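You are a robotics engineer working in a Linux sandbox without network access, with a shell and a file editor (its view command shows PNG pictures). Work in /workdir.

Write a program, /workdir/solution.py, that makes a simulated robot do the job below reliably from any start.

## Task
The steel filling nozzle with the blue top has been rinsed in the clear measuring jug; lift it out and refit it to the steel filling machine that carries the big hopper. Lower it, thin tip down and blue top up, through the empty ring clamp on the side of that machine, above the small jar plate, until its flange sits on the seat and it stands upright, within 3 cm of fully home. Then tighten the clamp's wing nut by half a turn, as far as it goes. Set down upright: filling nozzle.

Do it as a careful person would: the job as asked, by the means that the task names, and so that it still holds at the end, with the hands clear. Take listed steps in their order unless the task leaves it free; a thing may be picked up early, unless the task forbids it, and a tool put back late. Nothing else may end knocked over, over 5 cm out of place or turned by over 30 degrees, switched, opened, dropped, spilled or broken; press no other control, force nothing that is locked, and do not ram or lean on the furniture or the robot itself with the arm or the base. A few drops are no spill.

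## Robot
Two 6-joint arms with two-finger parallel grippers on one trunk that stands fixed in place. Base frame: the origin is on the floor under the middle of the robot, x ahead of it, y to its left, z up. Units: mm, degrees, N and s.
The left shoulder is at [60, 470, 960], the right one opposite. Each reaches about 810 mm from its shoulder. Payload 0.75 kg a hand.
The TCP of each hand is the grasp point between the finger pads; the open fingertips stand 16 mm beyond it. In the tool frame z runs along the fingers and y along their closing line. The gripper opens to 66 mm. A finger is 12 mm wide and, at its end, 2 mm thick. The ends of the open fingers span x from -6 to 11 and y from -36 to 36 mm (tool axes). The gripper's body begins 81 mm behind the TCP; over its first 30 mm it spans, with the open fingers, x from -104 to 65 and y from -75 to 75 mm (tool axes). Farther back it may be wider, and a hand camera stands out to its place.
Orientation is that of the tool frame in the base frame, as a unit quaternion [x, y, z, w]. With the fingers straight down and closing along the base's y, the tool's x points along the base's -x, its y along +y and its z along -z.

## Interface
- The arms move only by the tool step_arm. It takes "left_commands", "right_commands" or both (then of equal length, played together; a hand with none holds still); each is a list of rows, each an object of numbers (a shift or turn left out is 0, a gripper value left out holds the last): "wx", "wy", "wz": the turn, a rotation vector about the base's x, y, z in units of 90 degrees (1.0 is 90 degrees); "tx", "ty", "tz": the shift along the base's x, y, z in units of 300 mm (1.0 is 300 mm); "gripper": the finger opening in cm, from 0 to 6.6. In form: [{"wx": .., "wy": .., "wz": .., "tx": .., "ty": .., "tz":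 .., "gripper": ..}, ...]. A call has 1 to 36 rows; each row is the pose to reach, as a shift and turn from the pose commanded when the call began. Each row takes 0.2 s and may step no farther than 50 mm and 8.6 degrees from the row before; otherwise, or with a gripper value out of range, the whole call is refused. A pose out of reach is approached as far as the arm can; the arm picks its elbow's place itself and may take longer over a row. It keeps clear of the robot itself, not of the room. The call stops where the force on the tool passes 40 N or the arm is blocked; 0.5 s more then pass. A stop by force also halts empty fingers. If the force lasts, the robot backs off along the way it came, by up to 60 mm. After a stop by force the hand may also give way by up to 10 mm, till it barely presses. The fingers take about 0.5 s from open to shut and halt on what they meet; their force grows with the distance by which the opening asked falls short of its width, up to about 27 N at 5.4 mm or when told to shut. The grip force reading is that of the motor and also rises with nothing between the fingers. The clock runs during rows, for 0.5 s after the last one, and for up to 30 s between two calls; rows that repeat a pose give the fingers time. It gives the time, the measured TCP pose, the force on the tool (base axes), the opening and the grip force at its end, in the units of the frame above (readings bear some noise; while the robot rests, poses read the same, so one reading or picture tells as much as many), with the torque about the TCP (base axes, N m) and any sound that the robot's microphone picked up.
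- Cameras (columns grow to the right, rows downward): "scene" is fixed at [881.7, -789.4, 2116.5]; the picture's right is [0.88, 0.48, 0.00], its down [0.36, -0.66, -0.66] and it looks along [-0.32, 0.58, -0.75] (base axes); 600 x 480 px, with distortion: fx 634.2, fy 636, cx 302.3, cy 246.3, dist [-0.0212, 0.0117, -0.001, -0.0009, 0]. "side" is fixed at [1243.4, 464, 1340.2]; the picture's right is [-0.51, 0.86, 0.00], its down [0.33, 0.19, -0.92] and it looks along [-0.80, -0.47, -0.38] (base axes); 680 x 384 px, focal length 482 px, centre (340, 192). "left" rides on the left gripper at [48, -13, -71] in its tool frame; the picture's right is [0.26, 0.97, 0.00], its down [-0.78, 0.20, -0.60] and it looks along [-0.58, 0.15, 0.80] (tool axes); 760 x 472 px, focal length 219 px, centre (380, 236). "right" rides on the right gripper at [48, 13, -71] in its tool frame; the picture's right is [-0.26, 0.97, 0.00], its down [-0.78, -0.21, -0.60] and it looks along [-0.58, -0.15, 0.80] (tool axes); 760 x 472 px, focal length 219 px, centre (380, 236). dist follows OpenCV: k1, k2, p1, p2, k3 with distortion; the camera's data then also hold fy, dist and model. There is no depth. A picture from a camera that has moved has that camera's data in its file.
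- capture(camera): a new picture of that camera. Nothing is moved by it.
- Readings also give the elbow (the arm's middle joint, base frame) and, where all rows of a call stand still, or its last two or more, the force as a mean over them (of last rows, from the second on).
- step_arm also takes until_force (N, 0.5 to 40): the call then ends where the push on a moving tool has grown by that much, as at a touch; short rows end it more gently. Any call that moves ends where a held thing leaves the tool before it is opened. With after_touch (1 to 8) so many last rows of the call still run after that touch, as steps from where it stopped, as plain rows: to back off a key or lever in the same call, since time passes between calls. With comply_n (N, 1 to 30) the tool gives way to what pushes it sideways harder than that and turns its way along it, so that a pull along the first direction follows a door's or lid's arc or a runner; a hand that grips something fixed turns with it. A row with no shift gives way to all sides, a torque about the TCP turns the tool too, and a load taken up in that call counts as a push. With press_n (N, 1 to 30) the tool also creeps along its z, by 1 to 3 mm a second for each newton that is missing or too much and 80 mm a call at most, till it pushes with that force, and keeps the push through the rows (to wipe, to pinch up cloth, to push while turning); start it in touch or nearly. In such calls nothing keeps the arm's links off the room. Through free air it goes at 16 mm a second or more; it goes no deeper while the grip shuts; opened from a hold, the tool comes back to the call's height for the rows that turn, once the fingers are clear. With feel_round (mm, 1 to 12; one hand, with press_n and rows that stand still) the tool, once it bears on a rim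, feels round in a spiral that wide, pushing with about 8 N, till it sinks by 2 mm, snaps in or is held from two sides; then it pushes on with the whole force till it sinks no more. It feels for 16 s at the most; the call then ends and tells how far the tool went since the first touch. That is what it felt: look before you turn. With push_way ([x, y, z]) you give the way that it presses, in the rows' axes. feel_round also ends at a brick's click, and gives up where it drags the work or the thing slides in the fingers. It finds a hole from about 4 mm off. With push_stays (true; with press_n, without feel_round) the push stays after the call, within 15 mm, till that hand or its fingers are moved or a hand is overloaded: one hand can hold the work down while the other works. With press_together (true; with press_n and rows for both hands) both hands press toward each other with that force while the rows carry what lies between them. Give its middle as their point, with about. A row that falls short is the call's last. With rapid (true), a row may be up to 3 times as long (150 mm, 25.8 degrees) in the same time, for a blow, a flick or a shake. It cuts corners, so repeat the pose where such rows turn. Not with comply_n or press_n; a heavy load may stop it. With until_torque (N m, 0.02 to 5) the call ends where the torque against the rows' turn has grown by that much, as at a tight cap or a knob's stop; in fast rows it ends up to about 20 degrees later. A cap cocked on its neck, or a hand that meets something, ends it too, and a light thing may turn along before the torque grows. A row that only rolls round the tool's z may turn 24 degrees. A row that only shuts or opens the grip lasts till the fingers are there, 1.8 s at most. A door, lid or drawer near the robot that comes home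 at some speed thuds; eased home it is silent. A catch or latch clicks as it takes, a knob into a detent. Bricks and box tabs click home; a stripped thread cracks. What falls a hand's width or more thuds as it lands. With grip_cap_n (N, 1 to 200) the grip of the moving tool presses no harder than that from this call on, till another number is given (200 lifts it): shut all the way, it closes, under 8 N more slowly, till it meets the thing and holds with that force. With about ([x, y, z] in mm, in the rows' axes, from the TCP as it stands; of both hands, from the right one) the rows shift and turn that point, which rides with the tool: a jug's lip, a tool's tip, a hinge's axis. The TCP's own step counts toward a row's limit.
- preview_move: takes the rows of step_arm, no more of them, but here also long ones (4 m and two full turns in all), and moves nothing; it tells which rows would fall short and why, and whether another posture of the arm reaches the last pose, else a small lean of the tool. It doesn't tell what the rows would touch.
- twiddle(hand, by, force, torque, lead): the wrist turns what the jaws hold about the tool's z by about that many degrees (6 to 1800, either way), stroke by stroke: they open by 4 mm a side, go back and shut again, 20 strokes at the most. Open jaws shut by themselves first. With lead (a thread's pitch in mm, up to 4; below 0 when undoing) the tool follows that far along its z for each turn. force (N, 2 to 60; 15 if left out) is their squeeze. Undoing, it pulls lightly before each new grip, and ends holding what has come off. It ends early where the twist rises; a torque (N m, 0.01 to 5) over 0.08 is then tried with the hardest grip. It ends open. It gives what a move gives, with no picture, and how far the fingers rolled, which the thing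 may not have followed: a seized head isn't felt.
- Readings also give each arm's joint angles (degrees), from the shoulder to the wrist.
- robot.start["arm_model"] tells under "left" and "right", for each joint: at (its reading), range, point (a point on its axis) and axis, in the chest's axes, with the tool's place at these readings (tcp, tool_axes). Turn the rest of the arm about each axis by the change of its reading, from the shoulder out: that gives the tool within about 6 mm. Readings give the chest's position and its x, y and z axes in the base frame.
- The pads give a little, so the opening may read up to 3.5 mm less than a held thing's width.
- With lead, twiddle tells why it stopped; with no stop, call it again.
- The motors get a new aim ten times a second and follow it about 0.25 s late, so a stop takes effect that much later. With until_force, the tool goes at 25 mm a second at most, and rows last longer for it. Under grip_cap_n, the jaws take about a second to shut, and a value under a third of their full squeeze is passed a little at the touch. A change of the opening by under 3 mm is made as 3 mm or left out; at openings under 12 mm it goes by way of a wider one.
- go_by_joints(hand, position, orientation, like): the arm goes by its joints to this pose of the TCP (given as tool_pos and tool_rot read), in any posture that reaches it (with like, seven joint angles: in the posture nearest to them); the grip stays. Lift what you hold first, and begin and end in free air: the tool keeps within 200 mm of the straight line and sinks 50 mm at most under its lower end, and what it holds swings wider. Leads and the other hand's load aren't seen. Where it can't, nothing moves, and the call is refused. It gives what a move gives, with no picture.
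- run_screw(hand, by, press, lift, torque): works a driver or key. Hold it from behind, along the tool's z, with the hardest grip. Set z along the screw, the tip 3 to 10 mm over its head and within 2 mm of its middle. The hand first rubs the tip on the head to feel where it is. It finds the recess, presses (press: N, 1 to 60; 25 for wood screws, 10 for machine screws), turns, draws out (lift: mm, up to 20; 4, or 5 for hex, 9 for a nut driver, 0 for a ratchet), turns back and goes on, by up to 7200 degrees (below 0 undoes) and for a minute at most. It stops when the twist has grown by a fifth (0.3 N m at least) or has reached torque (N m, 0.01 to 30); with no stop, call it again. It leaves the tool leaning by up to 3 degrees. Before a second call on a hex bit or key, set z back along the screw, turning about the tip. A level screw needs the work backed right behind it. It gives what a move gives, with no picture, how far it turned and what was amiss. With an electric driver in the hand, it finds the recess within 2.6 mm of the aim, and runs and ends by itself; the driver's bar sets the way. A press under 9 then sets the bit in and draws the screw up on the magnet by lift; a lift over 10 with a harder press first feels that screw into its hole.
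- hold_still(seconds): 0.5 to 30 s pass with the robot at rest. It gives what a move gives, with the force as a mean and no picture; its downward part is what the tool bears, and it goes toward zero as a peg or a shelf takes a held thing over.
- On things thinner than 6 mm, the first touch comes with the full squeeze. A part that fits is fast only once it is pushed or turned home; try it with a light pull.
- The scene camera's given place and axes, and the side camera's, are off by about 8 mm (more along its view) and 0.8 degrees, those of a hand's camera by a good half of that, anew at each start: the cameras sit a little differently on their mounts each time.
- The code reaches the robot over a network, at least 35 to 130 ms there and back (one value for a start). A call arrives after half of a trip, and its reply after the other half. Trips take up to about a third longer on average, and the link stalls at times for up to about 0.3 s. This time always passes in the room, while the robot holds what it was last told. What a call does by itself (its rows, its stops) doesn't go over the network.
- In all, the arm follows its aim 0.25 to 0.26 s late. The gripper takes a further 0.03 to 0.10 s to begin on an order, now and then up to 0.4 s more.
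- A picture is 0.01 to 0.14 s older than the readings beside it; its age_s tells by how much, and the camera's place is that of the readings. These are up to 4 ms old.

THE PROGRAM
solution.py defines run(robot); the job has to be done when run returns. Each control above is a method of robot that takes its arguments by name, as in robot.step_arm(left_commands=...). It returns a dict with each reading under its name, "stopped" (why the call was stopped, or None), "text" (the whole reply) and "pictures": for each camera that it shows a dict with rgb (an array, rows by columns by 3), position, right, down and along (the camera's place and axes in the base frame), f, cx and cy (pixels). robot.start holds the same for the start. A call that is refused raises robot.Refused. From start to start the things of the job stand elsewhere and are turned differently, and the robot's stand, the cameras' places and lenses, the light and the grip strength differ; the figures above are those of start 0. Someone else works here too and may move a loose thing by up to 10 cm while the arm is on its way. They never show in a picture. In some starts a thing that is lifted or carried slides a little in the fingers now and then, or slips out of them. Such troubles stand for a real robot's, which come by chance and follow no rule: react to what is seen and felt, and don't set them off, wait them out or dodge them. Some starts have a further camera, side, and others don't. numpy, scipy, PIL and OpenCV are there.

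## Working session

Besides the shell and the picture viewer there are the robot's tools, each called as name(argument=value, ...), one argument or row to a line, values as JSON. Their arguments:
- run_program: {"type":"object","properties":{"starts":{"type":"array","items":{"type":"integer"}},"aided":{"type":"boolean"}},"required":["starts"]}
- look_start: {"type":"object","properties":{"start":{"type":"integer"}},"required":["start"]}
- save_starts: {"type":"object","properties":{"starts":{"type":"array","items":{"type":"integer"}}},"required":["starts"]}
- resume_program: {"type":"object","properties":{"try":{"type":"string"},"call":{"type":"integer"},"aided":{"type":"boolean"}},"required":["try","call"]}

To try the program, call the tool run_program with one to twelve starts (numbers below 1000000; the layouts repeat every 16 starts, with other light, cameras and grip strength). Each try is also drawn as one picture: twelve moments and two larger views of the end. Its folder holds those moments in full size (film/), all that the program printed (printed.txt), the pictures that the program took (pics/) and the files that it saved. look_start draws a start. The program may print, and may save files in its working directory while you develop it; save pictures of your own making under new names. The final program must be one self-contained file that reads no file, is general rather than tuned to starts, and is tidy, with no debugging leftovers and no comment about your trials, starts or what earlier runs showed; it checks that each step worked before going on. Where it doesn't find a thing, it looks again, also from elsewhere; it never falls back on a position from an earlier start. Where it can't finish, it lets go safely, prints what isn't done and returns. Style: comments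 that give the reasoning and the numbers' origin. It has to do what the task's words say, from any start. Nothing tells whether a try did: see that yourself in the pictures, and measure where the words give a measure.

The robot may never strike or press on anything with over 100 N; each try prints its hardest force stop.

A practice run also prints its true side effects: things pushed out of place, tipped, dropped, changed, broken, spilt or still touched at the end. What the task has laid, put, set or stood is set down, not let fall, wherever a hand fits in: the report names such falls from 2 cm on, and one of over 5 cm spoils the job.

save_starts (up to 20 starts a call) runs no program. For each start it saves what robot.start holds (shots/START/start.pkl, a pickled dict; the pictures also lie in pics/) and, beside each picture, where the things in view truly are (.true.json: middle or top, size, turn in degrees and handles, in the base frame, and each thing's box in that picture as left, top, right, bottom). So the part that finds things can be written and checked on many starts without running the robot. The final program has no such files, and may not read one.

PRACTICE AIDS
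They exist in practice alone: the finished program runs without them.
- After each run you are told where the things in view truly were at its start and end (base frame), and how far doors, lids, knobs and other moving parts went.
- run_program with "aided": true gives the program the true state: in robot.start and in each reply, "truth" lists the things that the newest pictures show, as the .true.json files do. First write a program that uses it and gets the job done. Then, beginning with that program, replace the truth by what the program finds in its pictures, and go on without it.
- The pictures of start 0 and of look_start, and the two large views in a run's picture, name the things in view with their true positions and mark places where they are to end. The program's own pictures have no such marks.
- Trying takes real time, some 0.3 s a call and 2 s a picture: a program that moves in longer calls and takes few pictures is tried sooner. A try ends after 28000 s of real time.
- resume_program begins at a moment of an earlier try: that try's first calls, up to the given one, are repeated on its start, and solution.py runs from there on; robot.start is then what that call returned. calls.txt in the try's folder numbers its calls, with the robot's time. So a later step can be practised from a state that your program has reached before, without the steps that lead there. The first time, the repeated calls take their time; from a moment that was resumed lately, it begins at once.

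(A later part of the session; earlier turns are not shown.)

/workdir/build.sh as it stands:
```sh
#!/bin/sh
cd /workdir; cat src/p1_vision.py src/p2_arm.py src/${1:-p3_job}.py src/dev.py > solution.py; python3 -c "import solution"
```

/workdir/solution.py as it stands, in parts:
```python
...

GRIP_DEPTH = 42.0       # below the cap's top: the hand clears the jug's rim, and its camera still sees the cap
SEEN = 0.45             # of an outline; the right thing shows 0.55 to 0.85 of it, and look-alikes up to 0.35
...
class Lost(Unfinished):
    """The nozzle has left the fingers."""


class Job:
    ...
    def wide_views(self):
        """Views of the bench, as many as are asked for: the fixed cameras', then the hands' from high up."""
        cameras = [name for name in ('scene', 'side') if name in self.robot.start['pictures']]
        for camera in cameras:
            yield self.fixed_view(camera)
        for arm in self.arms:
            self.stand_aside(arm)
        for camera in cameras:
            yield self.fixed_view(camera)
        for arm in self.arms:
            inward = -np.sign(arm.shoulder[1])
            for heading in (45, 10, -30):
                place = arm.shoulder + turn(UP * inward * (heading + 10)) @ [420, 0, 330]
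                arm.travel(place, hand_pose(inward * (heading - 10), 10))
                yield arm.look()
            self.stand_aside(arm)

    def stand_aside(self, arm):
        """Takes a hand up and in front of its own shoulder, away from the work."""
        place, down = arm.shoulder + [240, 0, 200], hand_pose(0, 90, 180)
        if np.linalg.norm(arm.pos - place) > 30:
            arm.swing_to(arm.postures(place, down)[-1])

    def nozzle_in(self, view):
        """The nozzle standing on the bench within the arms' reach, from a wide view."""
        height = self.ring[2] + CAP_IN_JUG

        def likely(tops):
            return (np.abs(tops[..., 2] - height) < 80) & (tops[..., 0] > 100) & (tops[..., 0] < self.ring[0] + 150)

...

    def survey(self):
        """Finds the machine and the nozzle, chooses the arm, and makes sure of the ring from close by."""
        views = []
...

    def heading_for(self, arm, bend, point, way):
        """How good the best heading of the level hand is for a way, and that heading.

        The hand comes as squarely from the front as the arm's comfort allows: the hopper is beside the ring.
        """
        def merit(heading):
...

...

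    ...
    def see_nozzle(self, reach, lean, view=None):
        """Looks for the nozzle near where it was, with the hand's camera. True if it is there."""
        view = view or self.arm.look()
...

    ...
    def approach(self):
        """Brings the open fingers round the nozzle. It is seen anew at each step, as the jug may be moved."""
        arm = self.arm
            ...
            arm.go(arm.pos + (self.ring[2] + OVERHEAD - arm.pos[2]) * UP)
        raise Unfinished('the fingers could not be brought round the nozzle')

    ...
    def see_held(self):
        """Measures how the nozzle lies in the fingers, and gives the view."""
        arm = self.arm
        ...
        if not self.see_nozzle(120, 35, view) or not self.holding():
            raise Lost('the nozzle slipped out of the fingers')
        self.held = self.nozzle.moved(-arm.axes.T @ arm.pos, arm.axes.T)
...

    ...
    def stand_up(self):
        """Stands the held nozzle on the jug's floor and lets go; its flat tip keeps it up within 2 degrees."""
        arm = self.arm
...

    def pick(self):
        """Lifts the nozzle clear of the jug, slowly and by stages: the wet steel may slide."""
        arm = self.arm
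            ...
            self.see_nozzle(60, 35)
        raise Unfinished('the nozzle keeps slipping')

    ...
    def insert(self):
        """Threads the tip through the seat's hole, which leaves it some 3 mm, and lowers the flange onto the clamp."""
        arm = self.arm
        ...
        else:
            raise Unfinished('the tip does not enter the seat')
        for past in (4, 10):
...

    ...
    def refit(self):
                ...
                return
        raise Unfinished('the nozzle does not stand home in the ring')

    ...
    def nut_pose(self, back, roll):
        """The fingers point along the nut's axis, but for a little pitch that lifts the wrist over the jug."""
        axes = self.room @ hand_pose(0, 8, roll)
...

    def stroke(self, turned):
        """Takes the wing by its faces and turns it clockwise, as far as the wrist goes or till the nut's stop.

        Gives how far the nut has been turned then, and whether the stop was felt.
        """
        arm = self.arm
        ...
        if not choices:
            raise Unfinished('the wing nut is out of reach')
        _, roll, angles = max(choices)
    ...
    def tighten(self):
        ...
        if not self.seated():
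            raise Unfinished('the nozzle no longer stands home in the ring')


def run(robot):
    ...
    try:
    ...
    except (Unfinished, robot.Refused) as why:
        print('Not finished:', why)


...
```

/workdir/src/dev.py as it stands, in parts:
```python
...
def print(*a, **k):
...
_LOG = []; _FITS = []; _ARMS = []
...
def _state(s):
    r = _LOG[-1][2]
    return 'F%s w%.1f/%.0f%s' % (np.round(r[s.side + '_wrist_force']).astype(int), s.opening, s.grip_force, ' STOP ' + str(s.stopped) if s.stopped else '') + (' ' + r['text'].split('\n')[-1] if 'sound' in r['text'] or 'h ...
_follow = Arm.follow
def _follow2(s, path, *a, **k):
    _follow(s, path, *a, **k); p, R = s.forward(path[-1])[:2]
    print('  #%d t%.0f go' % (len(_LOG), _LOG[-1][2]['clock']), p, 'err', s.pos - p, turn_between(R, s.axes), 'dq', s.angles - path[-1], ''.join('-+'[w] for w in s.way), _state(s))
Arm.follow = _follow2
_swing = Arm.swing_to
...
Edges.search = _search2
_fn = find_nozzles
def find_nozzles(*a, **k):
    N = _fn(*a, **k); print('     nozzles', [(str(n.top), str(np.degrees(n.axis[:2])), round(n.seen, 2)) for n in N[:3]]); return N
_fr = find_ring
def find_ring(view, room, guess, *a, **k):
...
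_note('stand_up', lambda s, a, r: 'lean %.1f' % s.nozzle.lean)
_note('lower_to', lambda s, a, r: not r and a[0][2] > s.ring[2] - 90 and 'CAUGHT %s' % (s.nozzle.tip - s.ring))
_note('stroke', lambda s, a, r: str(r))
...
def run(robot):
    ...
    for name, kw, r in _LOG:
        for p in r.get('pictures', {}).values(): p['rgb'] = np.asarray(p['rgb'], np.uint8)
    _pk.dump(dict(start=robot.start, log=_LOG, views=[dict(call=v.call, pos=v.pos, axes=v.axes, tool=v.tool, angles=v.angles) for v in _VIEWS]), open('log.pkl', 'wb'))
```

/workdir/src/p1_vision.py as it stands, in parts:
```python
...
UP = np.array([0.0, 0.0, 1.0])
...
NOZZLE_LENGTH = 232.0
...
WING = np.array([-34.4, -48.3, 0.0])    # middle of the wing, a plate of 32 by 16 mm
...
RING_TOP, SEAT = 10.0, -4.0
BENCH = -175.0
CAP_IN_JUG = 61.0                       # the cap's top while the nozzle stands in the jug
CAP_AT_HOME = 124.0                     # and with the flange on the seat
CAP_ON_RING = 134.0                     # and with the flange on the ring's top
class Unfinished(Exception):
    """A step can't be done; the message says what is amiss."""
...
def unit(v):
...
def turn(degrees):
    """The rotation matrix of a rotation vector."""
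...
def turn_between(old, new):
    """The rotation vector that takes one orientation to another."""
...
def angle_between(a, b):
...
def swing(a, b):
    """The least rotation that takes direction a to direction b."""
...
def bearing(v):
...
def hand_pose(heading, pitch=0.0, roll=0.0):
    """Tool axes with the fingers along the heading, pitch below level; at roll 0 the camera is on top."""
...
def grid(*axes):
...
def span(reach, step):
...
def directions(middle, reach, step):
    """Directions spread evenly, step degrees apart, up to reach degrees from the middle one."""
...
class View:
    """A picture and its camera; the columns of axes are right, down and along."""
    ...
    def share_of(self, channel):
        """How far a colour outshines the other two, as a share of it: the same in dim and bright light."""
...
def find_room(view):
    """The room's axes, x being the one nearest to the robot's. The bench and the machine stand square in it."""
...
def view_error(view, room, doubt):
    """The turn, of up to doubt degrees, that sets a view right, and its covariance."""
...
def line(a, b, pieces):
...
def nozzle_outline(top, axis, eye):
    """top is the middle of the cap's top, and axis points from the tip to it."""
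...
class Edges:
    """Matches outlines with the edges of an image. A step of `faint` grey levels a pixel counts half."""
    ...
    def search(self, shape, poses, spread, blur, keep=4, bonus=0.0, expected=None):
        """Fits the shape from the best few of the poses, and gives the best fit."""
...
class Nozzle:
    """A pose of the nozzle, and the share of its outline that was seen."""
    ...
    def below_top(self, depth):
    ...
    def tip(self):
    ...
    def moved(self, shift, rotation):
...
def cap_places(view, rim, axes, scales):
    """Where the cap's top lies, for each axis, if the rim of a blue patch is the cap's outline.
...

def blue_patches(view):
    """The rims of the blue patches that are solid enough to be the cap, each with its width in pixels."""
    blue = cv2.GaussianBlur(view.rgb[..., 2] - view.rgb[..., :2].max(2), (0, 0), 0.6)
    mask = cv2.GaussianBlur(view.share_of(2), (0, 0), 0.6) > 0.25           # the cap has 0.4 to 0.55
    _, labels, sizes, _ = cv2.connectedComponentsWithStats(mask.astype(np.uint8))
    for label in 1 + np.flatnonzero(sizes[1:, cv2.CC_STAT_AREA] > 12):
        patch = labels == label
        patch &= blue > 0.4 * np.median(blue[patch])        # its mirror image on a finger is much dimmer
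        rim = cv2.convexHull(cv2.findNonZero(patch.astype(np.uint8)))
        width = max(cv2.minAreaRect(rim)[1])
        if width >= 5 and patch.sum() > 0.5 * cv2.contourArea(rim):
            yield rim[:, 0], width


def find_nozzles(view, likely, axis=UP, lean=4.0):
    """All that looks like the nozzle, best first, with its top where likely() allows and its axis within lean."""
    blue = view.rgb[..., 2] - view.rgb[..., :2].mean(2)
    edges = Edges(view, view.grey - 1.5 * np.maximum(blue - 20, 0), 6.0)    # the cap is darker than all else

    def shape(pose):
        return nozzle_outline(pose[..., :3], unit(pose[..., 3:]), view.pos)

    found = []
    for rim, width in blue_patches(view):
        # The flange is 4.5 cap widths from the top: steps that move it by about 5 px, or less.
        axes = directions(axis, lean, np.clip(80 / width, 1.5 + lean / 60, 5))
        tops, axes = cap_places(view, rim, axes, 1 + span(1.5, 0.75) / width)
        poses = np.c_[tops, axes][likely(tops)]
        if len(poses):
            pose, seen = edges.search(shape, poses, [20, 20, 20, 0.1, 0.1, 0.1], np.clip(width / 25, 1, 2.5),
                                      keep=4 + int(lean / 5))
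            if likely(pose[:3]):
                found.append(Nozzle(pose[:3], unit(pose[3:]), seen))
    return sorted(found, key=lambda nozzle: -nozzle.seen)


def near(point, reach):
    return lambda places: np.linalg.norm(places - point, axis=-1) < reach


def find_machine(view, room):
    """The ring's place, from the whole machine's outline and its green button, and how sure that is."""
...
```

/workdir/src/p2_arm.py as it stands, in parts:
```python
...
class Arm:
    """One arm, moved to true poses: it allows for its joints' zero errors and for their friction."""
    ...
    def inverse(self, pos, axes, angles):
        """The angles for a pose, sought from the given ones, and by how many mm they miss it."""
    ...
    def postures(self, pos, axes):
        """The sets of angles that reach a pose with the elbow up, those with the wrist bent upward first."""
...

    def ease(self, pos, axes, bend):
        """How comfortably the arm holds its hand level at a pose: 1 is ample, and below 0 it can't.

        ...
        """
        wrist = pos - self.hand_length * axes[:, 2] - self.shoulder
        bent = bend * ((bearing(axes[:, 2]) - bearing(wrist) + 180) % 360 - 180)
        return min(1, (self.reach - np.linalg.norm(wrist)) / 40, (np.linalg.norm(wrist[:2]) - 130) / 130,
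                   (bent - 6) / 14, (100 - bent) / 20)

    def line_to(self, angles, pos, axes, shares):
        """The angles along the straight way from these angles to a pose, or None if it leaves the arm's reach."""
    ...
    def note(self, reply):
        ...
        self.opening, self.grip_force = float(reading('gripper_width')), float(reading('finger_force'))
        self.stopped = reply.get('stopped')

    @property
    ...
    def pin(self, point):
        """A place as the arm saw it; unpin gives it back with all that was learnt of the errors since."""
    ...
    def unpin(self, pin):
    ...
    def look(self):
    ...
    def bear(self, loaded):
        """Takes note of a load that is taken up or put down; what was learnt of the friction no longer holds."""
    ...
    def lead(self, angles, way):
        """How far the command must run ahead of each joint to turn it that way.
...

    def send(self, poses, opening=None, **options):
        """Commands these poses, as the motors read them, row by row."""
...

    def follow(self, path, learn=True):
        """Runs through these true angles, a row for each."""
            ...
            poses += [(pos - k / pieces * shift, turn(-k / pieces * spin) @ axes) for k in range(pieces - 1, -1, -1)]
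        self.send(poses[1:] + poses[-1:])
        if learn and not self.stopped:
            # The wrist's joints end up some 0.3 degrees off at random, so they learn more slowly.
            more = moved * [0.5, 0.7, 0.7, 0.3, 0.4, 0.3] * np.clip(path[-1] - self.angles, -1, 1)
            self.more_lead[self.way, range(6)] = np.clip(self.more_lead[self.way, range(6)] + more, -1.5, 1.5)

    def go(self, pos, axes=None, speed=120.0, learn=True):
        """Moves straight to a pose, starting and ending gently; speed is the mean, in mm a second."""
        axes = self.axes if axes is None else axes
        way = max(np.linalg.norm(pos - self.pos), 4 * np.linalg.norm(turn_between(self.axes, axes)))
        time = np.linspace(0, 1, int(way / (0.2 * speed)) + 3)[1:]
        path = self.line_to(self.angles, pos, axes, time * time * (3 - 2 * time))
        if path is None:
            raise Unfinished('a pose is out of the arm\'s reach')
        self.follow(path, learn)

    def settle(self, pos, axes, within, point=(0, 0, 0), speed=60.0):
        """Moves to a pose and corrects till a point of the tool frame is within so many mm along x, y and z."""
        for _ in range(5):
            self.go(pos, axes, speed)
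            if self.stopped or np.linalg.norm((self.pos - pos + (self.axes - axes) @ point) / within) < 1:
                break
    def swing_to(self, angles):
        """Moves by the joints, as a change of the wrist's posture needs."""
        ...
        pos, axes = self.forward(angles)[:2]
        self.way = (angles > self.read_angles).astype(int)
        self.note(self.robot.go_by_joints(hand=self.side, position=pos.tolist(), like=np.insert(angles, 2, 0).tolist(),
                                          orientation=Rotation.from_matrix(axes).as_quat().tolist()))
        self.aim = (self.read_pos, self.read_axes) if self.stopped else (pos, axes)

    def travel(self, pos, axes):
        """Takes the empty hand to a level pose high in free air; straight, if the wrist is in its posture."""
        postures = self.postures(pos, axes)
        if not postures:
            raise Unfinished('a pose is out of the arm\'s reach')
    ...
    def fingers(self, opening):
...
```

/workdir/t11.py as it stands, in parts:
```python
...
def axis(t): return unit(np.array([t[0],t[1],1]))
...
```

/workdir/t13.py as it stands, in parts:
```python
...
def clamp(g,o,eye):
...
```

```bash
cd /workdir
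python3 - <<'E'
s=open('src/p1_vision.py').read()
old=s[s.index("def blue_patches("):s.index("def near(")]
new='''def blue_patches(view):
    """The rims of the blue patches that are solid enough to be the cap, each with its width in pixels."""
    blue = cv2.GaussianBlur(view.rgb[..., 2] - view.rgb[..., :2].max(2), (0, 0), 0.6)
    mask = cv2.GaussianBlur(view.share_of(2), (0, 0), 0.6) > 0.25           # the cap has 0.4 to 0.55
    _, labels, sizes, _ = cv2.connectedComponentsWithStats(mask.astype(np.uint8))
    for label in 1 + np.flatnonzero(sizes[1:, cv2.CC_STAT_AREA] > 12):
        patch = labels == label
        patch = (patch & (blue > 0.4 * np.median(blue[patch]))).astype(np.uint8)    # mirror images are dimmer
        thickness = int(cv2.distanceTransform(patch, cv2.DIST_L2, 3).max() * 0.4) * 2 + 1
        patch = cv2.morphologyEx(patch, cv2.MORPH_OPEN,     # cuts off blue things in the background
                                 cv2.getStructuringElement(cv2.MORPH_ELLIPSE, (thickness, thickness)))
        for part in cv2.findContours(patch, cv2.RETR_EXTERNAL, cv2.CHAIN_APPROX_NONE)[0]:
            rim = cv2.convexHull(part)
            width = max(cv2.minAreaRect(rim)[1])
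            if width >= 5 and cv2.contourArea(part) > max(8, 0.4 * cv2.contourArea(rim)):
                yield rim[:, 0], width


def find_nozzle(view, likely, axis, lean, top=None):
    """What looks most like the nozzle, with its top where likely() allows and its axis within lean degrees.

    It is sought at each blue patch, and from an expected top down along its axis, as after a slide.
    """
    blue = view.rgb[..., 2] - view.rgb[..., :2].mean(2)
    edges = Edges(view, view.grey - 1.5 * np.maximum(blue - 20, 0), 6.0)    # the cap is darker than all else

    def shape(pose):
        return nozzle_outline(pose[..., :3], unit(pose[..., 3:]), view.pos)

    starts = []
    for rim, width in blue_patches(view):
        # The flange is 4.5 cap widths from the top: steps that move it by about 5 px, or less.
        axes = directions(axis, lean, np.clip(80 / width, 1.5 + lean / 60, 5))
        starts.append((np.hstack(cap_places(view, rim, axes, 1 + span(1.5, 0.75) / width)), width))
    if top is not None:
        starts.append((line(np.r_[top + 5 * axis, axis], np.r_[top - 50 * axis, axis], 55), 60))
    found = [Nozzle(top, axis, 0.0)]
    for poses, width in starts:
        poses = poses[likely(poses[:, :3])]
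        if len(poses):
            pose, seen = edges.search(shape, poses, [20, 20, 20, 0.1, 0.1, 0.1], np.clip(width / 25, 1, 2.5),
                                      keep=4 + int(lean / 5))
            found.append(Nozzle(pose[:3], unit(pose[3:]), seen * likely(pose[:3])))
    return max(found, key=lambda nozzle: nozzle.seen)


'''
s=s.replace(old,new)
s=s.replace("BENCH = -175.0\n","BENCH = -175.0\nJUG_RADIUS, JUG_DEPTH = 60.0, 141.0\n")
open('src/p1_vision.py','w').write(s)

s=open('src/p2_arm.py').read()
s=s.replace('''        wrist = pos - self.hand_length * axes[:, 2] - self.shoulder
        bent = bend * ((bearing(axes[:, 2]) - bearing(wrist) + 180) % 360 - 180)
        return min(1, (self.reach - np.linalg.norm(wrist)) / 40, (np.linalg.norm(wrist[:2]) - 130) / 130,
                   (bent - 6) / 14, (100 - bent) / 20)
''','''        wrist = self.wrist_for(pos, axes)
        bent = bend * ((bearing(axes[:, 2]) - bearing(wrist) + 180) % 360 - 180)
        return min(1, self.slack(pos, axes) / 40, (np.linalg.norm(wrist[:2]) - 130) / 130,
                   (bent - 6) / 14, (100 - bent) / 20)
''')
s=s.replace('''    def ease(self, pos, axes, bend):''','''    def wrist_for(self, pos, axes):
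        return pos - self.hand_length * axes[:, 2] - self.shoulder

    def slack(self, pos, axes):
        """How much farther the arm could stretch at a pose."""
        return self.reach - np.linalg.norm(self.wrist_for(pos, axes))

    def ease(self, pos, axes, bend):''')
old=s[s.index("    def send(self"):s.index("    def follow(")]
new='''    def send(self, poses, opening=None):
        """Commands these poses, as the motors read them, row by row. False if the arm was stopped."""
        for first in range(0, len(poses), self.ROWS):
            rows, part = [], poses[first:first + self.ROWS]
            for pos, axes in part:
                row = np.r_[(pos - self.aim[0]) / 300, turn_between(self.aim[1], axes) / 90]
                rows.append(dict(zip(('tx', 'ty', 'tz', 'wx', 'wy', 'wz'), row.tolist())))
                if opening is not None:
                    rows[-1]['gripper'] = opening / 10
            reply = self.robot.step_arm(**{self.side + '_commands': rows})
            self.note(reply)
            self.aim = part[-1]
            if reply['stopped'] or 'out of reach' in reply['text']:
                # The robot has reset the commanded pose; a move by the joints to where it stands makes it known.
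                self.swing_to(self.angles + self.lead(self.angles, self.way))
                return False
        return True

'''
s=s.replace(old,new)
s=s.replace('''        self.send(poses[1:] + poses[-1:])
        if learn and not self.stopped:
''','''        arrived = self.send(poses[1:] + poses[-1:])
        if learn and arrived:
''')
s=s.replace('''-1.5, 1.5)

    def go(''','''-1.5, 1.5)
        return arrived

    def go(''')
old=s[s.index("        axes = self.axes if axes is None else axes\n"):s.index("    def settle(")]
new='''        axes = self.axes if axes is None else axes
        for speed in (speed, speed / 3):    # in a stretched arm, friction alone can pass for a force and stop it
            way = max(np.linalg.norm(pos - self.pos), 4 * np.linalg.norm(turn_between(self.axes, axes)))
            time = np.linspace(0, 1, int(way / (0.2 * speed)) + 3)[1:]
            path = self.line_to(self.angles, pos, axes, time * time * (3 - 2 * time))
            if path is None:
                raise Unfinished('a pose is out of the arm\\'s reach')
            if self.follow(path, learn):
                return
        raise Unfinished('the arm is blocked')

'''
s=s.replace(old,new)
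s=s.replace("if self.stopped or np.linalg.norm((self.pos - pos","if np.linalg.norm((self.pos - pos")
s=s.replace("        self.stopped = reply.get('stopped')\n","")
old=s[s.index("        self.way = (angles > self.read_angles)"):s.index("    def travel(")]
new='''        self.way = (angles > self.read_angles).astype(int)
        reply = self.robot.go_by_joints(hand=self.side, position=pos.tolist(), like=np.insert(angles, 2, 0).tolist(),
                                        orientation=Rotation.from_matrix(axes).as_quat().tolist())
        self.note(reply)
        self.aim = (self.read_pos, self.read_axes) if reply['stopped'] else (pos, axes)
        if reply['stopped']:
            raise Unfinished('the arm is blocked')

'''
s=s.replace(old,new)
open('src/p2_arm.py','w').write(s)
E
cat > src/p3_job.py <<'E'


# ---------------------------------------------------------------- the job

GRIP_DEPTH = 41.0       # below the cap's top: the hand clears the jug's rim, and its camera still sees the cap
SEEN = 0.45             # of an outline; the right thing shows 0.55 to 0.85 of it, and look-alikes up to 0.35
OVERHEAD = 190.0        # a level hand this far over the ring clears the standing nozzle with all its parts
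# The places that the TCP passes, as (back along the fingers, up), from the cap's top and from the ring.
WAY_AT_JUG = [(80, 130), (60, -GRIP_DEPTH), (0, -GRIP_DEPTH), (0, 40), (30, 120)]
WAY_AT_RING = [(90, OVERHEAD), (0, 210), (0, 90), (90, 90)]
# Points on the hand's underside and flanks, in the tool frame: fingers, body, housing and wrist.
HAND = np.array([[x, side * y, z] for side in (-1, 0, 1) for x, y, z in (
    (-6, 30, 16), (-21, 36, -40), (-30, 45, -70), (-35, 75, -81), (-35, 75, -111), (35, 75, -81), (65, 30, -81),
    (-70, 35, -81), (-104, 35, -81), (-104, 35, -125), (-35, 35, -200))])


class Lost(Unfinished):
    """The nozzle has left the fingers."""


class Job:
    def __init__(self, robot):
        self.robot = robot
        self.room = find_room(View(robot.start['pictures']['scene']))
        self.arms = [Arm(robot, side, self.room) for side in ('left', 'right')]
        self.arm, self.bend = None, 1       # the arm that works, and the way its wrist is bent
        self.ring = self.ring_pin = None
        self.nozzle = None                  # as last seen
        self.held = None                    # the nozzle in the tool frame, while it is in the fingers
        self.jug = None                     # the middle of the jug's floor

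    # ---- looking round

    def fixed_view(self, camera):
        view = View(self.robot.capture(camera=camera)['pictures'][camera])
        view.axes = turn(view_error(view, self.room, 2)[0]) @ view.axes
        return view

    def wide_views(self):
        """Views of the bench, as many as are asked for: the fixed cameras', then the hands' from high up."""
        cameras = [name for name in ('scene', 'side') if name in self.robot.start['pictures']]
        for camera in cameras:
            yield self.fixed_view(camera)
        for arm in self.arms:
            self.stand_aside(arm)
        for camera in cameras:
            yield self.fixed_view(camera)
        for arm in self.arms:
            inward = -np.sign(arm.shoulder[1])
            for heading in (45, 10, -30):
                place = arm.shoulder + turn(UP * inward * (heading + 10)) @ [420, 0, 330]
                arm.travel(place, hand_pose(inward * (heading - 10), 10))
                yield arm.look()
            self.stand_aside(arm)

    def stand_aside(self, arm):
        """Takes a hand up and in front of its own shoulder, away from the work."""
        place, down = arm.shoulder + [240, 0, 200], hand_pose(0, 90, 180)
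        if np.linalg.norm(arm.pos - place) > 30:
            arm.swing_to(arm.postures(place, down)[-1])

    def nozzle_in(self, view):
        """The nozzle standing on the bench within the arms' reach, from a wide view."""
        height = self.ring[2] + CAP_IN_JUG

        def likely(tops):
            return (np.abs(tops[..., 2] - height) < 80) & (tops[..., 0] > 100) & (tops[..., 0] < self.ring[0] + 150)

        nozzle = find_nozzle(view, likely, UP, 4)
        if nozzle.seen > SEEN:      # from afar its height tells the distance better than its size does
            ray = nozzle.top - view.pos
            return Nozzle(view.pos + ray * (height - view.pos[2]) / ray[2], UP, nozzle.seen)

    def survey(self):
        """Finds the machine and the nozzle, chooses the arm, and makes sure of the ring from close by."""
        views = []
        for view in self.wide_views():
            views.append(view)
            self.ring, sure = find_machine(view, self.room)
            if sure < SEEN:
                continue
            self.nozzle = next(filter(None, map(self.nozzle_in, views)), None)
            if self.nozzle and self.choose_arm() and self.inspect_ring():
                self.jug = self.nozzle.tip
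                return
        raise Unfinished('the ring clamp and the nozzle were not both found within one arm\'s reach')

    def heading_for(self, arm, bend, point, way):
        """How good the best heading of the level hand is for a way, and that heading.

        The hand comes as squarely from the front as the arm's comfort allows: the hopper is beside the ring.
        """
        def merit(heading):
            axes = hand_pose(heading)
            ease = min(arm.ease(point - back * axes[:, 2] + up * UP, axes, bend) for back, up in way)
            return ease - abs(heading - bearing(self.room[:, 0])) / 200

        return max((merit(heading), heading) for heading in span(90, 2.0))

    def level_axes(self, point, way):
        return hand_pose(self.heading_for(self.arm, self.bend, point, way)[1])

    def choose_arm(self):
        def merit(choice):
            return min(self.heading_for(*choice, self.nozzle.top, WAY_AT_JUG)[0],
                       self.heading_for(*choice, self.ring, WAY_AT_RING)[0])

        self.arm, self.bend = max(((arm, bend) for arm in self.arms for bend in (1, -1)), key=merit)
        if merit((self.arm, self.bend)) < -0.5:
            return False
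        idle = self.arms[self.arm is self.arms[0]]
        if min(np.linalg.norm((idle.pos - place)[:2]) for place in (self.nozzle.top, self.ring)) < 350:
            self.stand_aside(idle)
        return True

    def inspect_ring(self):
        arm, axes = self.arm, self.level_axes(self.ring, WAY_AT_RING)
        for back, aside in ((90, 0), (130, -30), (60, 20)):
            arm.travel(self.ring + OVERHEAD * UP - back * axes[:, 2] - aside * axes[:, 1], axes)
            ring, seen = find_ring(arm.look(), self.room, self.ring, 45, 30)
            if seen > 0.55:
                self.ring, self.ring_pin = ring, arm.pin(ring)
                return True
        return False

    def see_nozzle(self, reach, lean, view=None):
        """Looks for the nozzle near where it was, with the hand's camera. True if it is there."""
        view, last = view or self.arm.look(), self.nozzle
        nozzle = find_nozzle(view, near(last.top, min(reach, 60)), last.axis, 5, last.top)
        if nozzle.seen < SEEN + 0.2:
            nozzle = max(nozzle, find_nozzle(view, near(last.top, reach), last.axis, lean), key=lambda n: n.seen)
        if nozzle.seen > SEEN:
            self.nozzle = nozzle
        return nozzle.seen > SEEN

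    def rise(self):
        """Takes the hand straight up, over all that stands on the bench."""
        arm = self.arm
        arm.go(arm.pos + max(0, self.ring[2] + OVERHEAD - arm.pos[2]) * UP)

    def look_down_at_nozzle(self):
        """Finds the nozzle from above: first over where it was, then round about."""
        arm = self.arm
        for shift in ((0, 0), (-70, 0), (0, 150), (0, -150), (-120, 250), (-120, -250)):
            place = np.r_[self.nozzle.below_top(GRIP_DEPTH)[:2] + shift, self.ring[2] + CAP_IN_JUG]
            merit, heading = self.heading_for(arm, self.bend, place, WAY_AT_JUG[:1])
            if merit > -0.3:
                axes = hand_pose(heading)
                arm.travel(place + WAY_AT_JUG[0][1] * UP - WAY_AT_JUG[0][0] * axes[:, 2], axes)
                if self.see_nozzle(450, 110):
                    return
        raise Unfinished('the nozzle is not to be seen')

    # ---- taking the nozzle

    def clearance(self, pos, axes):
        """How far the hand keeps from the jug, the bench and the machine's side."""
        points = pos + HAND @ axes.T
        from_jug, from_ring = points - self.jug, (points - self.ring) @ self.room
        return np.min([np.maximum(np.linalg.norm(from_jug[:, :2], axis=1) - JUG_RADIUS, from_jug[:, 2] - JUG_DEPTH),
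                       from_ring[:, 2] - BENCH + 20 * (HAND[:, 2] > 0), np.maximum(-from_ring[:, 0] - 50, -from_ring[:, 1] - 70)])

    def grip_for_fallen(self):
        """The hand's axes for a nozzle that leans or lies, and the arm's angles above it.

        The fingers close square to it. In the jug they may slant along it, which keeps the housing off the rim.
        """
        arm, nozzle = self.arm, self.nozzle
        grip, lying = nozzle.below_top(GRIP_DEPTH), nozzle.lean > 50
        choices = []
        for heading, slant in grid(span(180, 7.5)[1:], [0] if lying else [0, 8, 16, 24, 32]):
            axes = swing(UP, nozzle.axis) @ hand_pose(heading, slant)
            room = min(self.clearance(grip - back * axes[:, 2], axes) for back in (0, 30, 60))
            if room > 0 and (axes[2, 2] < -0.8 if lying else axes[2, 2] < 0.1):
                merit = min(room, 15) / 15 + min(arm.slack(grip, axes), 60) / 60 - slant / 100 - lying * axes[2, 2]
                choices.append((merit, heading, slant, axes))
        for *_, axes in sorted(choices, reverse=True):
            upright = swing(nozzle.axis, UP) @ axes
            way = [(grip - 60 * axes[:, 2], axes), (grip, axes),
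                   (grip + 200 * UP, axes) if lying else (self.jug + (NOZZLE_LENGTH - GRIP_DEPTH) * UP, upright)]
            for first in arm.postures(np.r_[way[0][0][:2], self.ring[2] + OVERHEAD - 30], axes):
                path = [first]
                for pose in way:
                    path = path and arm.line_to(path[-1], *pose, line(0, 1, 8))
                    path = path and np.abs(np.array(path)[:, [3, 5]]).max() < 165 and path
                if path:
                    return axes, first
        raise Unfinished('the fallen nozzle can\'t be reached')

    def approach(self):
        """Brings the open fingers round the nozzle. It is seen anew at each step, as the jug may be moved."""
        arm = self.arm
        for _ in range(5):
            self.look_down_at_nozzle()
            if self.nozzle.lean < 5:
                self.jug, axes = self.nozzle.tip, self.level_axes(self.nozzle.top, WAY_AT_JUG)
                arm.travel(self.nozzle.top + WAY_AT_JUG[0][1] * UP - WAY_AT_JUG[0][0] * axes[:, 2], axes)
            else:
                axes, angles = self.grip_for_fallen()
                arm.swing_to(angles)
            for back, within in ((60, 3), (0, [1.5, 1.5, 2])):
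                before = self.nozzle
                arm.settle(before.below_top(GRIP_DEPTH) - back * axes[:, 2], axes, within)
                if not self.see_nozzle(160, 35) or np.linalg.norm(self.nozzle.top - before.top) > 6 + back / 4:
                    break
            else:
                return
            arm.go(arm.pos - (60 - back) * axes[:, 2])
            self.rise()
        raise Unfinished('the fingers could not be brought round the nozzle')

    def holding(self):
        return 18 < self.arm.opening < 36 and self.arm.grip_force > 5       # its body is 28 mm thick

    def grip(self):
        arm = self.arm
        arm.fingers(0)
        self.held = self.nozzle.moved(-arm.axes.T @ arm.pos, arm.axes.T)
        arm.bear(True)
        self.see_held()

    def release(self):
        self.arm.fingers(36)
        self.arm.bear(False)
        self.held = None

    def back_off(self):
        arm = self.arm
        arm.fingers(66)
        arm.go(arm.pos - 80 * arm.axes[:, 2])

    def see_held(self):
        """Measures how the nozzle lies in the fingers, and gives the view."""
        arm = self.arm
        if not self.holding():      # the fingers may yet catch a nozzle that slides
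            arm.fingers(0)
        self.nozzle = self.held.moved(arm.pos, arm.axes)
        if not self.holding():
            raise Lost('the nozzle slipped out of the fingers')
        view = arm.look()
        if self.see_nozzle(120, 35, view):
            self.held = self.nozzle.moved(-arm.axes.T @ arm.pos, arm.axes.T)
        return view

    def tip_at(self, place, axes, lean=10.0):
        """The hand's pose that has the held nozzle's tip at a place.

        The nozzle is upright, unless that stretches the arm, which then moves badly: each degree that it leans
        toward the hand, up to lean, brings the wrist 4.7 mm nearer.
        """
        axes = swing(axes @ self.held.axis, UP) @ axes
        short = 45 - self.arm.slack(place - axes @ self.held.tip, axes)
        axes = turn(np.clip(short / 4.7, 0, lean) * unit(np.cross(axes[:, 2], UP))) @ axes
        return place - axes @ self.held.tip, axes

    def well_held(self):
        return self.held.top[0] > GRIP_DEPTH - 14 and angle_between(self.held.axis, [1, 0, 0]) < 7

    def stand_up(self):
        """Stands the held nozzle on the jug's floor and lets go; its flat tip keeps it up within 2 degrees."""
        arm = self.arm
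        if self.nozzle.lean > 8:
            arm.go(arm.pos + 10 * UP, None, 25)
            arm.go(*self.tip_at(self.jug + 10 * UP, arm.axes, 0), 40)
            self.see_held()
        for _ in range(4):
            place = self.nozzle.tip if self.nozzle.tip[2] < self.jug[2] + 4 else self.jug
            arm.go(*self.tip_at(np.r_[place[:2], self.jug[2] - 3], arm.axes, 0), 25, False)
            self.see_held()
            if self.nozzle.lean < 1.2 and self.nozzle.tip[2] < self.jug[2] + 2:
                break
        self.release()

    def lift_from_bench(self):
        """Lifts a lying nozzle, and turns it upright near the shoulder, where its tip swings clear of all."""
        arm = self.arm
        for height in (20, 60, 120):
            arm.go(arm.pos + height * UP, None, 50)
            self.see_held()
        heading = bearing(self.ring - arm.shoulder)
        place = arm.shoulder + turn(UP * heading) @ [400, 0, 300]
        arm.swing_to(arm.postures(place, hand_pose(heading + 15 * self.bend))[0])

    def pick(self):
        """Lifts the nozzle clear of the jug, slowly and by stages: the wet steel may slide."""
        arm = self.arm
        self.approach()
        for _ in range(8):
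            self.grip()
            if self.nozzle.lean > 50:
                return self.lift_from_bench()
            axes, upright = arm.axes, self.nozzle.lean < 8
            for height in (15, 35, 60, 95, 135, 175):
                if not (upright and self.well_held()):
                    break
                arm.go(*self.tip_at(self.jug + height * UP, axes, height / 18), 25 if height < 80 else 50)
                self.see_held()
            else:
                return
            self.stand_up()
            if upright and self.see_nozzle(160, 35) and self.nozzle.lean < 5:
                arm.settle(self.nozzle.below_top(GRIP_DEPTH), self.level_axes(self.nozzle.top, WAY_AT_JUG), 2)
                self.see_nozzle(60, 35)
            else:
                self.back_off()
                self.rise()
                self.approach()
        raise Unfinished('the nozzle keeps slipping')

    # ---- seating it

    def lower_to(self, place, axes, speed):
        """Lowers the tip to a place, and gives by how much it was held up."""
        self.arm.go(*self.tip_at(place, axes), speed, False)
        self.see_held()
        return self.nozzle.tip[2] - place[2]

    def insert(self):
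        """Threads the tip through the seat's hole, which leaves it some 3 mm, and lowers the flange onto the clamp."""
        arm = self.arm
        self.ring = arm.unpin(self.ring_pin)
        axes, aim = self.level_axes(self.ring, WAY_AT_RING), np.zeros(3)
        arm.go(*self.tip_at(self.ring + 40 * UP - 70 * axes[:, 2], axes), 90)
        self.see_held()
        for _ in range(8):
            # Short steps in one direction: the joints' friction is then the same in the last, blind one.
            for height, within in ((36, 4), (19, 2.5), (5, 1.3)):
                arm.settle(*self.tip_at(self.ring + aim + height * UP, axes), [within, within, 7], self.held.tip, 30)
                ring, seen = find_ring(self.see_held(), self.room, self.ring, 12, 4)
                if seen > SEEN:
                    self.ring = ring
            if all(self.lower_to(self.ring + height * UP + aim * (height > -30), axes, 25) < 9
                   for height in (-21, -50, -80)):
                break
            aim -= 0.4 * (self.nozzle.tip - self.ring) * [1, 1, 0]      # it sits on the hole's rim
        else:
            raise Unfinished('the tip does not enter the seat')
        for past in (4, 10, 16, 22):
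            if self.lower_to(self.ring + (CAP_ON_RING - NOZZLE_LENGTH - past) * UP, axes, 15) > 4:
                break
        self.release()

    def seated(self):
        nozzle = find_nozzle(self.arm.look(), near(self.ring + CAP_AT_HOME * UP, 28), UP, 5, self.ring + CAP_ON_RING * UP)
        return nozzle.seen > SEEN and nozzle.lean < 5 and np.linalg.norm((nozzle.tip - self.ring)[:2]) < 15

    def refit(self):
        for _ in range(5):
            try:
                self.pick()
                self.insert()
            except Lost as why:
                print(f'{why}; looking for it.'.capitalize())
                self.release()
            self.back_off()
            if np.linalg.norm((self.nozzle.tip - self.ring)[:2]) < 100 and (self.seated() or self.seated()):
                return
            self.rise()
        raise Unfinished('the nozzle does not stand home in the ring')

    # ---- the wing nut

    def nut_pose(self, back, roll):
        """The fingers point along the nut's axis, but for a little pitch that lifts the wrist over the jug."""
        axes = self.room @ hand_pose(0, 8, roll)
        return self.ring + self.room @ WING - back * axes[:, 2], axes

    def stroke(self, turned):
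        """Takes the wing by its faces and turns it clockwise, as far as the wrist goes or till the nut's stop.

        Gives how far the nut has been turned then, and whether the stop was felt.
        """
        arm = self.arm
        # Two rolls suit the wing: the one that leaves the wrist more room is taken.
        choices = [(arm.roll_room(angles), roll, angles) for roll in (-90, 90)
                   for angles in arm.postures(*self.nut_pose(11, roll + turned))[:1]]
        choices = [choice for choice in choices if choice[0] < np.ptp(arm.limits[5]) - 12]
        if not choices:
            raise Unfinished('the wing nut is out of reach')
        room, roll, angles = max(choices)
        pos, axes = self.nut_pose(45 if turned else 90, roll + turned)
        arm.swing_to(arm.inverse(pos + (0 if turned else 70) * UP, axes, angles)[0])
        arm.fingers(40)
        for back, within in ((50, 6), (32, 3), (11, 2)):
            arm.settle(*self.nut_pose(back, roll + turned), within)
        arm.fingers(0)
        tight = False
        for goal in [goal for goal in (60, 120, 170, 188, 196, 204, 212) if turned < goal < turned + room - 6]:
            if not 3 < arm.opening < 14:        # the wing is 6 mm thick, and lies a little askew in the fingers
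                break
            pos, axes = self.nut_pose(9, roll + goal)
            arm.go(pos, axes, 150, False)
            # Free, the wrist trails by under half a degree; the stop holds it back by 2 or 3.
            turned, tight = goal, goal > 170 and turn_between(arm.axes, axes) @ axes[:, 2] > 1.5
            if tight:
                break
        arm.fingers(44)
        arm.go(*self.nut_pose(45, roll + turned - 15))
        return min(turned, 180), tight

    def tighten(self):
        turned = 0
        for _ in range(4):
            turned, tight = self.stroke(turned)
            if tight:
                break
        self.arm.go(self.arm.pos - 45 * self.room[:, 0] + 70 * UP)
        if not tight:
            raise Unfinished('the wing nut\'s stop was not felt')
        if not (self.seated() or self.seated()):
            raise Unfinished('the nozzle no longer stands home in the ring')


def run(robot):
    job = Job(robot)
    try:
        job.survey()
        job.refit()
        job.tighten()
        print('Done.')
    except (Unfinished, robot.Refused) as why:
        print('Not finished:', why)
E
python3 - <<'E'
s=open('/workdir/src/p2_arm.py').read()
s=s.replace('''    def line_to(self''','''    def roll_room(self, angles):
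        """How far the last joint lets the hand roll clockwise from these angles."""
        forward = self.hinges[5] @ self.model_axes[:, 2] > 0
        return abs(self.limits[5, int(forward)] - angles[5])

    def line_to(self''')
open('/workdir/src/p2_arm.py','w').write(s)
d=open('/workdir/src/dev.py').read()
d=d.replace("' STOP ' + str(s.stopped) if s.stopped else ''","' STOP ' + str(r['stopped']) if r['stopped'] else ''")
d=d.replace("    _follow(s, path, *a, **k); p, R","    n = len(_LOG); ok = _follow(s, path, *a, **k); p, R")
d=d.replace("Arm.follow = _follow2","    if not ok: print('stopped', [(l[2]['stopped'] or l[2]['text'][-200:])[:90] for l in _LOG[n:-1]][-1:])\n    return ok\nArm.follow = _follow2")
d=d.replace("""_fn = find_nozzles
def find_nozzles(*a, **k):
    N = _fn(*a, **k); print('     nozzles', [(str(n.top), str(np.degrees(n.axis[:2])), round(n.seen, 2)) for n in N[:3]]); return N""","""_fn = find_nozzle
def find_nozzle(*a, **k):
    n = _fn(*a, **k); print('     nozzle', n.top, np.degrees(n.axis[:2]), '%.2f' % n.seen, 'lean range', a[3]); return n""")
d=d.replace("lambda s, a, r: not r and a[0][2] > s.ring[2] - 90","lambda s, a, r: r >= 9 and a[0][2] > s.ring[2] - 90")
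open('/workdir/src/dev.py','w').write(d)
E
./build.sh; cat > t31.py <<'E'
from lib import *
for run in sys.argv[1:]:
  R=[]
  for c,v,tool,t in views(run):
    n=t.get('wide filling nozzle')
    if not n: continue
    k=find_nozzle(v,near(np.array(n['centre'])+116*UP,150),UP,35)
    R.append('%d:%.2f'%(c,k.seen)+('' if k.seen==0 or np.linalg.norm(k.below_top(116)-n['centre'])<16 and abs(k.lean-n['tilt'])<1.5 else '!'))
  print(run,*R)
E
python3 t31.py 015_start5 014_start2 015_start4 015_start14
```

```text
015_start5 3:0.00 5:0.79 8:0.87 10:0.76 12:0.75 14:0.74 16:0.73 18:0.73 20:0.74 22:0.73 24:0.73 26:0.76 28:0.70 30:0.73 33:0.71 37:0.83 39:0.82 41:0.78 43:0.71 45:0.74 47:0.69 49:0.71 53:0.83 67:0.40!
014_start2 3:0.00 5:0.86 7:0.84 9:0.85 12:0.77 14:0.77 16:0.61 19:0.45!
015_start4 3:0.00 5:0.75! 7:0.77 9:0.75 11:0.72 13:0.71 15:0.59 17:0.59 19:0.61 21:0.73 23:0.71 25:0.73 27:0.71 29:0.73 31:0.75 33:0.75 35:0.76 37:0.72 40:0.71 43:0.66 46:0.66 48:0.70 50:0.70 52:0.71 54:0.71 58:0.79
015_start14 3:0.00 5:0.84 7:0.83 10:0.85 12:0.77 14:0.64 16:0.64 18:0.70 20:0.82 22:0.74 24:0.75 26:0.75 28:0.76 30:0.76 32:0.74 34:0.74 36:0.71 38:0.60 40:0.61 43:0.62 45:0.66 47:0.61 49:0.62 51:0.65 55:0.83
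```

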